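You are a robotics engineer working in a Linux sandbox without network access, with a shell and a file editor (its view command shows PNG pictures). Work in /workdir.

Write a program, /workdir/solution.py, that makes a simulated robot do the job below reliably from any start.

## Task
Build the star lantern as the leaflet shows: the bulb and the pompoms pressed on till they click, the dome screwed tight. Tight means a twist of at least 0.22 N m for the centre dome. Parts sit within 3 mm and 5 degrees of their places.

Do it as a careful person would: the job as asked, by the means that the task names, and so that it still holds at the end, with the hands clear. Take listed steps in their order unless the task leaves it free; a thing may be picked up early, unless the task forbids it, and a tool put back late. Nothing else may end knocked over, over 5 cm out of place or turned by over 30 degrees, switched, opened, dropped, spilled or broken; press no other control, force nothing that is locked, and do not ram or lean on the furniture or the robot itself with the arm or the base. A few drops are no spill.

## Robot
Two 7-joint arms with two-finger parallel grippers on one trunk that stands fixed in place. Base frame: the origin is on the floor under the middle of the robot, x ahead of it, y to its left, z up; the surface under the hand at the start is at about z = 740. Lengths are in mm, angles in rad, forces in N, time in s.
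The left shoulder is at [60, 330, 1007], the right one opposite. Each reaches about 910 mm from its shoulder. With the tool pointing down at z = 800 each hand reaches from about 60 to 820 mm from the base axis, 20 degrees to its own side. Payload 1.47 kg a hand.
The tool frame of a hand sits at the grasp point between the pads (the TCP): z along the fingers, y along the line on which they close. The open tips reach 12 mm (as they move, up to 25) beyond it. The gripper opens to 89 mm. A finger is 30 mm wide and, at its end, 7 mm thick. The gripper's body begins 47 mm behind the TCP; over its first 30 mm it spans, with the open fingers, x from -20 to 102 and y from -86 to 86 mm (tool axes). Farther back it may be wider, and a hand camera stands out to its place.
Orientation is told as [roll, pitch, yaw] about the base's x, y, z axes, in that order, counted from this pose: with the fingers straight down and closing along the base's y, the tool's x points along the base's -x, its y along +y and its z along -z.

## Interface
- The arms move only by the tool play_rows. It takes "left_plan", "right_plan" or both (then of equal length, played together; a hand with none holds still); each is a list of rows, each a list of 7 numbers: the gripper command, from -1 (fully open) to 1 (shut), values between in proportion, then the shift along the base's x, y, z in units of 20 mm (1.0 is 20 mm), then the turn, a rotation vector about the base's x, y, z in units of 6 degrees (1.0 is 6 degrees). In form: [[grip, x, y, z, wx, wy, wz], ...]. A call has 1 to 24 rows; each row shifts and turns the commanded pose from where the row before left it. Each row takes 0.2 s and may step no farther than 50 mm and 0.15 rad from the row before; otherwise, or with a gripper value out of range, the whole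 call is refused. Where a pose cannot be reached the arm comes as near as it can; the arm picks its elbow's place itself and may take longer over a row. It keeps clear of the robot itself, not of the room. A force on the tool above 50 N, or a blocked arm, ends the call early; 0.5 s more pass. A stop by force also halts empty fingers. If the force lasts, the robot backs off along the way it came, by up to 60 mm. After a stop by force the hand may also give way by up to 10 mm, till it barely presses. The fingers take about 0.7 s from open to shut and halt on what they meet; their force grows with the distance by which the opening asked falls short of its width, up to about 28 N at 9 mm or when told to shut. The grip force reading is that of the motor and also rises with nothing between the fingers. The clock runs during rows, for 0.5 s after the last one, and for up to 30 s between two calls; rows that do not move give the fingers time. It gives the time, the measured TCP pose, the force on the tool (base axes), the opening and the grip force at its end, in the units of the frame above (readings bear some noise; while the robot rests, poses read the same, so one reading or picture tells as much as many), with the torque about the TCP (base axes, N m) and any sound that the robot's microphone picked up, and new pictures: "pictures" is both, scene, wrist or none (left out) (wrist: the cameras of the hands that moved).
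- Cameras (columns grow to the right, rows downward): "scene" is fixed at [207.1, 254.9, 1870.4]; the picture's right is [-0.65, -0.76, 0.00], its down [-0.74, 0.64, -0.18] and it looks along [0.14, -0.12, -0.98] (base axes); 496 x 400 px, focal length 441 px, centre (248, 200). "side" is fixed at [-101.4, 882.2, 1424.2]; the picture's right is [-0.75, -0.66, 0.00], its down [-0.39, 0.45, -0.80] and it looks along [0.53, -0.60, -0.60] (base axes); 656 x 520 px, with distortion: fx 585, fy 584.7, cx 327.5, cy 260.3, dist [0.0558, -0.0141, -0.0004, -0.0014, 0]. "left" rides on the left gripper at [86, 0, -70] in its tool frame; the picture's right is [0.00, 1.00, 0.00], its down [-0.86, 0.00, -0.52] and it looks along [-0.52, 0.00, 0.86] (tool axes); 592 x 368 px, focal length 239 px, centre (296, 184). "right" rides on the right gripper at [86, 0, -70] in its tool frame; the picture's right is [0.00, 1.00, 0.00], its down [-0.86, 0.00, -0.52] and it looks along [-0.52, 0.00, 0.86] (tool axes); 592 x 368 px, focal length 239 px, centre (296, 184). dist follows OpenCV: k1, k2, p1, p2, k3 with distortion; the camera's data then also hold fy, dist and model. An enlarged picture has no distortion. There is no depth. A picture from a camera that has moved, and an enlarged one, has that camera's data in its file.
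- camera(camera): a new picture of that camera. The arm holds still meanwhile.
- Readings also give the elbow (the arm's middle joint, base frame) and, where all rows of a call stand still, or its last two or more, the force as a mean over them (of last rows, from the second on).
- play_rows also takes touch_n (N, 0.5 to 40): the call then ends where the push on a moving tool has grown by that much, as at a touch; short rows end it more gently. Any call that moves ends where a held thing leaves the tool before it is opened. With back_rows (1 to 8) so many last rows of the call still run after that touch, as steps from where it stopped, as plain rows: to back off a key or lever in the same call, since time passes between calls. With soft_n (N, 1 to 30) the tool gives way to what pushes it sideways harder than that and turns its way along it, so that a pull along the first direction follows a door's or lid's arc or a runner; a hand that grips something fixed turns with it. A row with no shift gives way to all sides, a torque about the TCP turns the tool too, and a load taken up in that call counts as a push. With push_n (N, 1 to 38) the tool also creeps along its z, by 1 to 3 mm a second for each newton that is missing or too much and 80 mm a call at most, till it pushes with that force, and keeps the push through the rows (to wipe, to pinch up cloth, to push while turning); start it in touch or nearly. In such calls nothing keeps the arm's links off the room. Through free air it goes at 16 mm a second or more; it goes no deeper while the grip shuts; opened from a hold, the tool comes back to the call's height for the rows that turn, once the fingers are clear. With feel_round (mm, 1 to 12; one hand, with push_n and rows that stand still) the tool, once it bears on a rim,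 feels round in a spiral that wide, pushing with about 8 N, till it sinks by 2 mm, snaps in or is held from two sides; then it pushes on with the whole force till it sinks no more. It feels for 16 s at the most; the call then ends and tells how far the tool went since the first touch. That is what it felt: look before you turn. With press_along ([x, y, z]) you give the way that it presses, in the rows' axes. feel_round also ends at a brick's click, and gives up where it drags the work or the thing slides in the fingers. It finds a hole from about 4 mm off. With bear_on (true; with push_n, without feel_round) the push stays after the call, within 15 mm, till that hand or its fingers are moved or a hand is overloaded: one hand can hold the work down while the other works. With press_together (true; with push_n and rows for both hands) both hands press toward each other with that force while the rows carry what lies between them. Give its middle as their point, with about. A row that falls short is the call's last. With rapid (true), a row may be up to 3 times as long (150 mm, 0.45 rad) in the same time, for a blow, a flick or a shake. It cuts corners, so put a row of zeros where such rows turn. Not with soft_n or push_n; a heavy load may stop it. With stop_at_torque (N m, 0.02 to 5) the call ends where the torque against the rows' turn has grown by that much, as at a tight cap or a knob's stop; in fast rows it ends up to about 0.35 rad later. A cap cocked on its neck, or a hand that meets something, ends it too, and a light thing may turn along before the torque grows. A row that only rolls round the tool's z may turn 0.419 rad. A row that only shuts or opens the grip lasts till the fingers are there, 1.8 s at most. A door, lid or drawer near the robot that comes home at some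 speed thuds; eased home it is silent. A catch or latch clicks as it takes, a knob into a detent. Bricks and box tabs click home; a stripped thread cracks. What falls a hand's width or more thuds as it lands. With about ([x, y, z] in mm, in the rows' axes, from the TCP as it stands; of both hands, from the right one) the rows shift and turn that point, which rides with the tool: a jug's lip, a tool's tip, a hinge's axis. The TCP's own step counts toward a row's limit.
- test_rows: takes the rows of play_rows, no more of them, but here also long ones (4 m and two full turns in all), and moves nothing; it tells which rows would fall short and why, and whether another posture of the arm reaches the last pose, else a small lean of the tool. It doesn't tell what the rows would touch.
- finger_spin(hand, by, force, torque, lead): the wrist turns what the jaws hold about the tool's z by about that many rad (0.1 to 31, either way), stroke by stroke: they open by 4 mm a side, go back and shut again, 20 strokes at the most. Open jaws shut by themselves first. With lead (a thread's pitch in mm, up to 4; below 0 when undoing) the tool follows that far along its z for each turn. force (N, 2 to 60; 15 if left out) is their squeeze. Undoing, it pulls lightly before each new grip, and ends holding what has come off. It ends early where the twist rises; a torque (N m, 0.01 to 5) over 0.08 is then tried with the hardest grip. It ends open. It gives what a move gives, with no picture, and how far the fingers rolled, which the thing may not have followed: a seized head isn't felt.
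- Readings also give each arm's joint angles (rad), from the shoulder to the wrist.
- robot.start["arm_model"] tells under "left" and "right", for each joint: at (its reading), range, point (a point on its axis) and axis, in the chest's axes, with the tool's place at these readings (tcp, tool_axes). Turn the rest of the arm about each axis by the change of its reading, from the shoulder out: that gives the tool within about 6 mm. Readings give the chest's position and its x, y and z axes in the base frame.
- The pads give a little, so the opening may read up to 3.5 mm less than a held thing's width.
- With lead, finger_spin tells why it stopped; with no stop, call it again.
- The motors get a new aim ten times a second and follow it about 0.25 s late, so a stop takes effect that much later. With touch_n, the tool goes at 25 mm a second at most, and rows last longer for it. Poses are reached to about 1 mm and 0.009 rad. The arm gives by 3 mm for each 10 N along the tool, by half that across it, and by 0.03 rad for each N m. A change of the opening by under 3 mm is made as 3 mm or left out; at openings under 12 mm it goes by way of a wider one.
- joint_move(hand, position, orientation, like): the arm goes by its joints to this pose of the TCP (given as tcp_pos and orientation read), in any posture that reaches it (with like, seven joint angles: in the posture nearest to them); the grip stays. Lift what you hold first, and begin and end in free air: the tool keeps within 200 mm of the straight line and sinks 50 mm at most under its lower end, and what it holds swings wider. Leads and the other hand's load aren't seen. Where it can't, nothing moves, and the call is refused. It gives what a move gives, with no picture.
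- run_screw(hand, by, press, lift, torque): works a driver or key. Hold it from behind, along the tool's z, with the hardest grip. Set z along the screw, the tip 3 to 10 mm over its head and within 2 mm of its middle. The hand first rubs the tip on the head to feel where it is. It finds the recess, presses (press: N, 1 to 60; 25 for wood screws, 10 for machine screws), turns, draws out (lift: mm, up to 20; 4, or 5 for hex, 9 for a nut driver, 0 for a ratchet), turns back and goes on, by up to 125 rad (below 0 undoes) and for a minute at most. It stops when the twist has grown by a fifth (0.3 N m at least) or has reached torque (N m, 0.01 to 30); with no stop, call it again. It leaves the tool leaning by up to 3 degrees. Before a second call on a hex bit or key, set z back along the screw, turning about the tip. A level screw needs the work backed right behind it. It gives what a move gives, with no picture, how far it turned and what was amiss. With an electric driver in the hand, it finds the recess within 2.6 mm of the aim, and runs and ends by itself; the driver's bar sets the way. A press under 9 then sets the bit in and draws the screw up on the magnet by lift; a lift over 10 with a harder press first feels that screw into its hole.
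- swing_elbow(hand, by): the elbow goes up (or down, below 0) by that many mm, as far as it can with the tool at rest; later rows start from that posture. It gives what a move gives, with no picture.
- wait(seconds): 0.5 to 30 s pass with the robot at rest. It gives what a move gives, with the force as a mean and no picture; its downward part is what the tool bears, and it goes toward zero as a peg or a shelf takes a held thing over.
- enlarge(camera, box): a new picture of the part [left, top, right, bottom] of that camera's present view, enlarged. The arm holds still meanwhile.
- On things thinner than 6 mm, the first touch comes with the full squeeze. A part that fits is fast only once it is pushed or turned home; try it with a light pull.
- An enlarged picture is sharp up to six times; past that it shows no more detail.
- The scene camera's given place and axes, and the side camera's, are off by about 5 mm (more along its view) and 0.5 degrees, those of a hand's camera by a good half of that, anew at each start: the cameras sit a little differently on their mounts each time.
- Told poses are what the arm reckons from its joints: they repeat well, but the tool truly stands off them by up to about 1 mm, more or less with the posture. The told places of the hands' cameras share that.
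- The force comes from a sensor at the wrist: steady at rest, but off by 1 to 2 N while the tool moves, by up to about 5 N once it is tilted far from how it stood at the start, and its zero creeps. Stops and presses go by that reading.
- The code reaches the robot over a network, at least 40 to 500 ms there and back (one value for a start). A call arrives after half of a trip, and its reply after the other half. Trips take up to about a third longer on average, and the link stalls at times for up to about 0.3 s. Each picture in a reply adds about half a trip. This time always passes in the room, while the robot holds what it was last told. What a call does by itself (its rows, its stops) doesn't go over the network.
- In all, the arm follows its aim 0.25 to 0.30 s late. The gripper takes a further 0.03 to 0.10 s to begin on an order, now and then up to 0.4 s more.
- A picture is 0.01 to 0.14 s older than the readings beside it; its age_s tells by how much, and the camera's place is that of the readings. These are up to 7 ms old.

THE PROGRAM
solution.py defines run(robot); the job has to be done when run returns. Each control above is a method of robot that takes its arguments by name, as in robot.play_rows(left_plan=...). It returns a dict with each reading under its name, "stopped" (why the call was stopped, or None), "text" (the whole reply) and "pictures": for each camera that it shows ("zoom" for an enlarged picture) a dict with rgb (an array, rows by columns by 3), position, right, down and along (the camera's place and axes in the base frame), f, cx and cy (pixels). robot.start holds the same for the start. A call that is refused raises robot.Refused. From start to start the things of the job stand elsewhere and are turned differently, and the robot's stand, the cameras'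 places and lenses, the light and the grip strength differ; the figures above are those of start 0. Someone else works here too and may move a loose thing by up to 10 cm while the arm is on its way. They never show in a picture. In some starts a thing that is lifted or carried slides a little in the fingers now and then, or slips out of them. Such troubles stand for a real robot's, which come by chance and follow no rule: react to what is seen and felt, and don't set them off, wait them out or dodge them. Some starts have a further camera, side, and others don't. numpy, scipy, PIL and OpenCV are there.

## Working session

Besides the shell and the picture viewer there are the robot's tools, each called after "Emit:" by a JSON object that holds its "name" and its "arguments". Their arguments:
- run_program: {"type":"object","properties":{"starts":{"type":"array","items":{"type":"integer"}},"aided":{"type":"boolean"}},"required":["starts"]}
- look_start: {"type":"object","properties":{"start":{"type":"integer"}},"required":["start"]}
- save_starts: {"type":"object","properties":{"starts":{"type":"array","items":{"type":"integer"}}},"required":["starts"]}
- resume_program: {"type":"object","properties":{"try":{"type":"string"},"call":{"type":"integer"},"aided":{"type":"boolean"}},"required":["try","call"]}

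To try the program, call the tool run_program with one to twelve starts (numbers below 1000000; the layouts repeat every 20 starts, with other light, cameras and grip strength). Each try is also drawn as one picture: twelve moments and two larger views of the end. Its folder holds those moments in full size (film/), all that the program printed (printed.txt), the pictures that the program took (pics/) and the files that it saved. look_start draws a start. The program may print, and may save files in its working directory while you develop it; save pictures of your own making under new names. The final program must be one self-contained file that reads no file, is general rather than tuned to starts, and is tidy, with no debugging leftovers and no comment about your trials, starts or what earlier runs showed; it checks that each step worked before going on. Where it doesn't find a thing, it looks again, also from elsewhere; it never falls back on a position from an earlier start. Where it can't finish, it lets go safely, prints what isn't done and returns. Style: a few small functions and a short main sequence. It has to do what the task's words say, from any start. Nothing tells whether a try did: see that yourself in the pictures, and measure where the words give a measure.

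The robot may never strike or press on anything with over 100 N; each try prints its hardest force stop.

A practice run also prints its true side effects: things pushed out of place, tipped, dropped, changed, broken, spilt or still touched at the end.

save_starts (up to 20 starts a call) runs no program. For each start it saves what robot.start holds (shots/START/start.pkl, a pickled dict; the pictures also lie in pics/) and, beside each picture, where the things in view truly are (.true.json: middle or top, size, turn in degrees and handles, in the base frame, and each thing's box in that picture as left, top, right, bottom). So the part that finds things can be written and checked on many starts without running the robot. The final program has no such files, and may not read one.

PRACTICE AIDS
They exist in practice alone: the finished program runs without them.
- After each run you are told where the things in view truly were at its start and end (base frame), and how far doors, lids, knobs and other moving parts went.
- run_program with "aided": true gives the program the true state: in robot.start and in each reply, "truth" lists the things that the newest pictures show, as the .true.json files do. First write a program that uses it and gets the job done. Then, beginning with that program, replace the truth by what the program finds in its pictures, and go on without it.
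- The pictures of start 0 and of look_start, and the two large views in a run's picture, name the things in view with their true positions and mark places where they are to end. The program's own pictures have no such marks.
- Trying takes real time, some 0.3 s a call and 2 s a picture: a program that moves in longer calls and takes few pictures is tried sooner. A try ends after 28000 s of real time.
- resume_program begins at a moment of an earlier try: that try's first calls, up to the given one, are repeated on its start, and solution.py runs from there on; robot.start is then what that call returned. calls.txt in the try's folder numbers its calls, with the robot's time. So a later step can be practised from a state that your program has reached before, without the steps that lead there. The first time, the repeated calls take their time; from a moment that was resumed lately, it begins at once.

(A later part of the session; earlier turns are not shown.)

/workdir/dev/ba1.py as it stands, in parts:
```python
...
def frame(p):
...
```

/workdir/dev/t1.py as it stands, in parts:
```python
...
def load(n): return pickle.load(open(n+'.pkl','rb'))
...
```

View /workdir/tmp/m036.png

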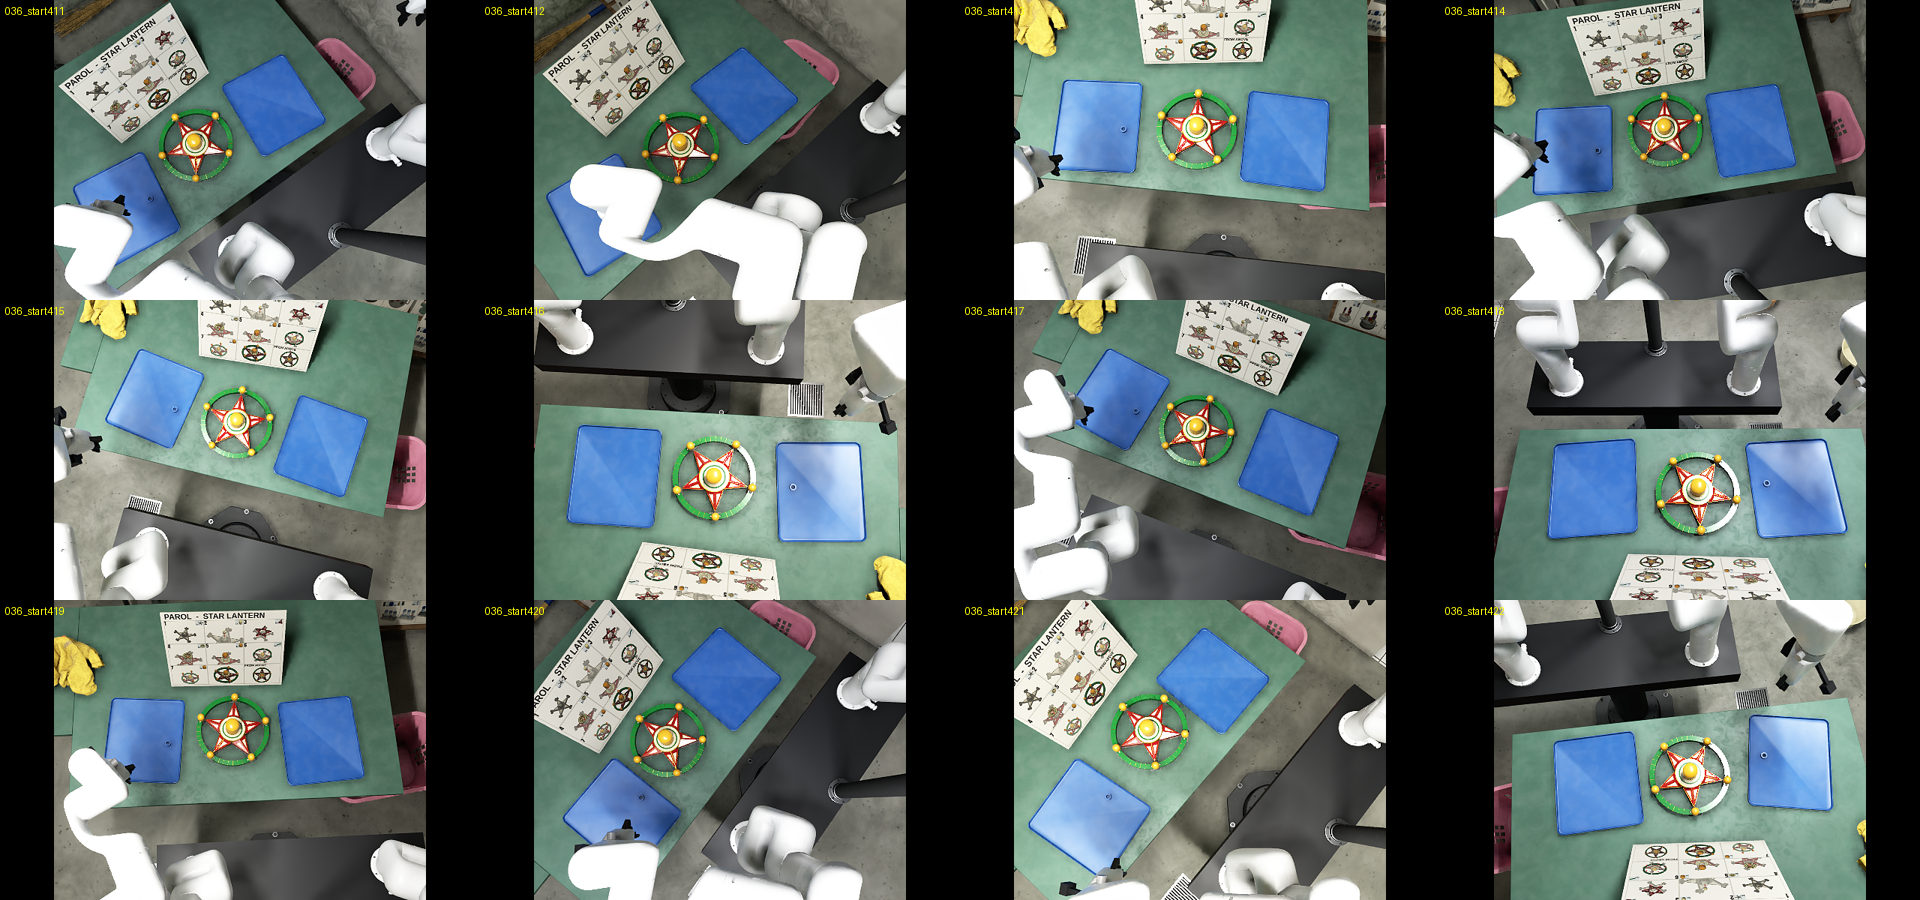

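View /workdir/tmp/m420.png

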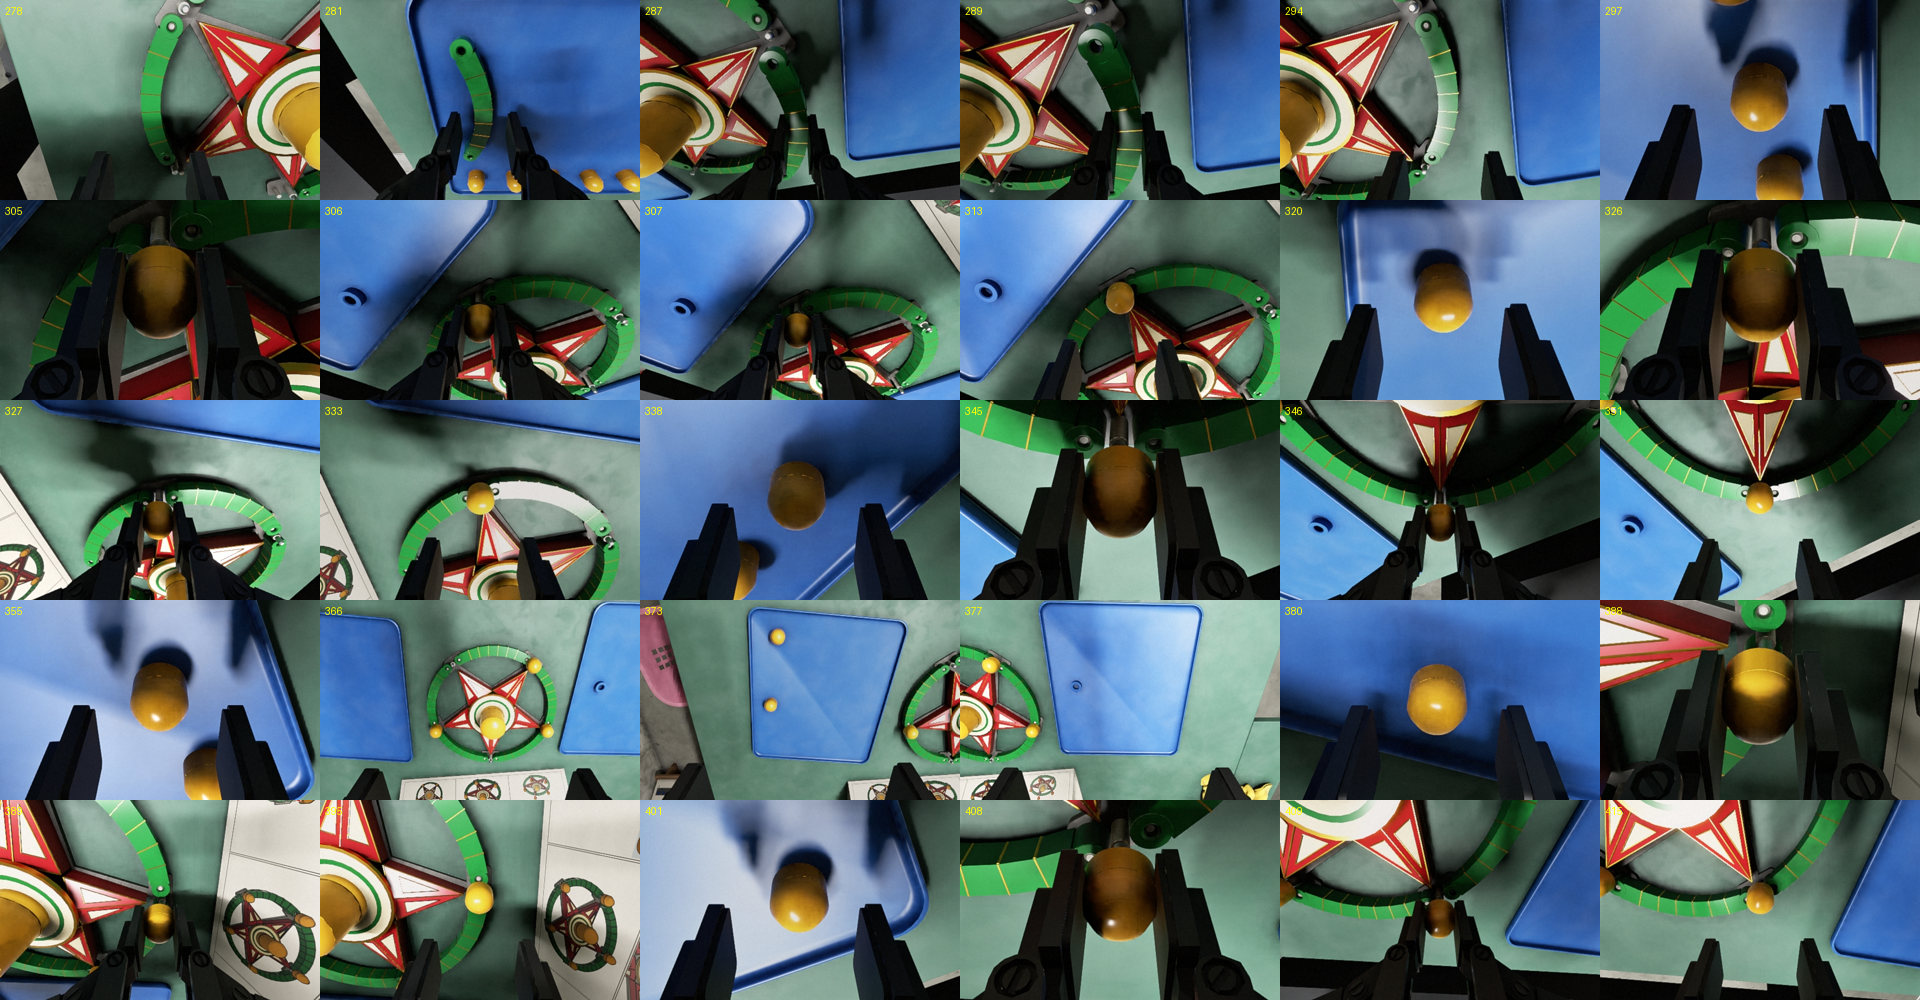

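```bash
cd /workdir && ls runs/036_start420/pics | sed -n '/^351/,/^366/p' | tr '\n' ' '; echo; awk '$2>=660 && $2<=730' runs/036_start420/calls.txt | head -40; python3 - <<'E'
import numpy as np
# true end positions of run 036, copied from the run's reply: frame(x,y,turn), points, arcs (x,y,turn), halo, pompoms
D={
411:((463,230,-87),[(531,233,3),(482,159,-69),(396,182,-141),(475,302,75),(392,271,147)],[(424,117,-106),(553,165,-33),(338,224,-177),(546,302,39),(414,339,111)],(455,229),[(357,151),(580,235),(351,298),(499,112)]),
412:((466,277,-99),[(534,266,-9),(471,203,-81),(391,244,-153),(494,345,63),(406,331,135)],[(405,174,-117),(344,297,171),(541,195,-45),(563,330,27),(441,393,99)],(459,278),[(347,222),(478,154),(582,258),(371,367)]),
413:((569,164,-87),[(637,167,2),(588,93,-69),(503,117,-141),(581,237,74),(499,205,147)],[(659,99,-33),(520,273,111),(653,237,38),(445,158,-177),(530,51,-105)],(562,163),[(595,284),(686,169),(457,233),(464,86)]),
414:((454,160,-98),[(522,151,-8),(460,87,-80),(381,126,-152),(480,229,64),(393,214,136)],[(331,177,172),(396,56,-116),(531,80,-44),(550,216,28),(427,276,100)],(447,161),[(357,248),(337,102),(571,144),(502,273)]),
415:((572,137,-87),[(640,142,4),(592,67,-68),(507,89,-141),(584,210,75),(501,177,147)],[(663,74,-32),(522,245,111),(655,211,39),(448,130,-177),(536,24,-105)],(564,137),[(596,258),(690,144),(459,204),(468,57)]),
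416:((522,180,-85),[(590,186,5),(544,109,-67),(458,130,-139),(532,253,77),(450,218,149)],[(399,169,-175),(615,119,-31),(469,286,113),(603,256,41),(488,65,-103)],(515,179),[(639,190),(543,301),(408,243),(420,97)]),
417:((517,204,-93),[(585,200,-3),(529,131,-75),(446,163,-147),(537,274,69),(451,252,141)],[(393,210,177),(600,130,-39),(608,268,33),(479,317,105),(468,95,-111)],(510,205),[(412,283),(554,321),(634,198),(405,136)]),
418:((489,152,-87),[(557,156,3),(509,81,-69),(423,103,-141),(500,224,76),(418,192,147)],[(365,144,-177),(580,88,-33),(452,38,-105),(572,226,39),(439,260,111)],(481,151),[(606,159),(513,272),(376,219),(385,72)]),
419:((570,182,-96),[(637,175,-6),(578,108,-78),(497,145,-150),(593,251,66),(506,233,138)],[(446,195,174),(649,105,-42),(663,241,30),(538,297,102),(515,76,-114)],(562,183),[(469,266),(613,297),(686,170),(454,120)]),
420:((504,226,-89),[(572,226,1),(520,155,-71),(436,181,-143),(519,298,73),(435,270,145)],[(462,114,-107),(380,225,-179),(592,158,-35),(590,296,37),(459,337,109)],(497,226),[(396,151),(622,227),(395,298),(534,345)]),
421:((613,155,-91),[(680,154,-1),(626,84,-73),(543,113,-145),(630,227,71),(545,202,143)],[(698,85,-37),(701,222,35),(571,267,107),(488,158,179),(566,45,-109)],(605,155),[(646,273),(506,231),(730,152),(502,84)]),
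422:((523,227,-89),[(592,227,1),(540,155,-71),(455,181,-143),(538,299,73),(455,270,145)],[(481,115,-107),(399,225,-179),(611,159,-35),(609,296,37),(478,337,109)],(516,227),[(641,228),(414,299),(553,346),(416,152)])}
for s,(f,P,A,h,O) in D.items():
    a=np.radians(f[2]+90); hub=complex(*f[:2])-7.6*np.exp(1j*a)
    def err(L,R,off):
        seats=hub+R*np.exp(1j*(a+np.radians(off+72*np.arange(5))))
        ks=[np.argmin(abs(seats-complex(*p[:2]))) for p in L]
        assert len(set(ks))==len(L)
        return max(abs(seats[k]-complex(*p[:2])) for k,p in zip(ks,L))
    ang=max([abs((p[2]-f[2]-90+36)%72-36) for p in P]+[abs((p[2]-f[2]-90)%72-36) for p in A])
    print(s,'points %.1f arcs %.1f pompoms %.1f halo %.1f mm, turn %d deg'%(err(P,75.8,0),err(A,116.6,36),err(O,125.1,0),abs(hub-complex(*h)),ang))
E
awk 'length>120' solution.py | wc -l; grep -nE "open\(|truth|pickle|imwrite|\.save" solution.py; python3 -m py_compile solution.py && echo compiles
```

```text
351_zoom.json 351_zoom.png 355_zoom.json 355_zoom.png 366_zoom.json 
314 660.0 s play_rows
315 664.8 s play_rows
316 665.7 s play_rows
317 672.1 s play_rows
318 673.5 s play_rows
319 675.1 s play_rows
320 675.3 s enlarge
321 684.9 s play_rows
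322 686.4 s play_rows
323 692.0 s play_rows
324 693.3 s play_rows
325 694.7 s play_rows
326 694.9 s enlarge
327 701.4 s play_rows
328 702.8 s play_rows
329 707.4 s play_rows
330 707.6 s enlarge
331 713.7 s play_rows
332 718.3 s play_rows
333 718.5 s enlarge
334 719.6 s play_rows
335 721.6 s play_rows
336 723.0 s play_rows
337 724.6 s play_rows
338 728.5 s play_rows
411 points 0.8 arcs 1.2 pompoms 1.5 halo 0.7 mm, turn 1 deg
412 points 1.4 arcs 1.3 pompoms 1.0 halo 0.5 mm, turn 0 deg
413 points 1.2 arcs 1.2 pompoms 1.4 halo 0.8 mm, turn 1 deg
414 points 1.5 arcs 0.8 pompoms 1.0 halo 0.5 mm, turn 0 deg
415 points 1.5 arcs 1.8 pompoms 1.2 halo 0.6 mm, turn 1 deg
416 points 0.9 arcs 0.8 pompoms 1.1 halo 0.7 mm, turn 0 deg
417 points 1.2 arcs 1.0 pompoms 0.6 halo 0.8 mm, turn 0 deg
418 points 1.3 arcs 1.5 pompoms 1.2 halo 0.7 mm, turn 1 deg
419 points 1.1 arcs 0.5 pompoms 0.9 halo 0.5 mm, turn 0 deg
420 points 1.3 arcs 1.2 pompoms 1.2 halo 0.6 mm, turn 0 deg
421 points 2.1 arcs 1.4 pompoms 1.1 halo 0.4 mm, turn 0 deg
422 points 1.7 arcs 1.1 pompoms 1.2 halo 0.6 mm, turn 0 deg
0
compiles
```

```bash
cd /workdir && sed -n 296,320p runs/036_start420/calls.txt; grep enlarge runs/036_start420/calls.txt | tail -12 | head -2; ls runs/036_start420/film; python3 - <<'E'
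import json
for n in (355,380,401):
    d=json.load(open(f'runs/036_start420/pics/{n}_zoom.json')); print(n,{k:d[k] for k in d if k in('position','age_s')})
E
```

```text
296 625.9 s play_rows
297 627.4 s play_rows
298 631.7 s play_rows
299 632.8 s play_rows
300 633.0 s enlarge
301 633.6 s enlarge
302 635.1 s play_rows
303 637.8 s play_rows
304 639.0 s play_rows
305 640.9 s play_rows
306 641.1 s enlarge
307 645.8 s play_rows
308 650.4 s play_rows
309 650.6 s enlarge
310 651.9 s play_rows
311 653.9 s play_rows
312 655.3 s play_rows
313 657.6 s play_rows
314 660.0 s play_rows
315 664.8 s play_rows
316 665.7 s play_rows
317 672.1 s play_rows
318 673.5 s play_rows
319 675.1 s play_rows
320 675.3 s enlarge
309 650.6 s enlarge
320 675.3 s enlarge
00_0s.png
01_33s.png
02_80s.png
03_108s.png
04_136s.png
05_190s.png
06_236s.png
07_339s.png
08_423s.png
09_522s.png
10_722s.png
11_784s.png
355 {'position': [480.6, -217.7, 868.3], 'age_s': 0.013}
380 {'position': [459.3, -108.8, 869.7], 'age_s': 0.026}
401 {'position': [425.0, -211.3, 870.2], 'age_s': 0.03}
```

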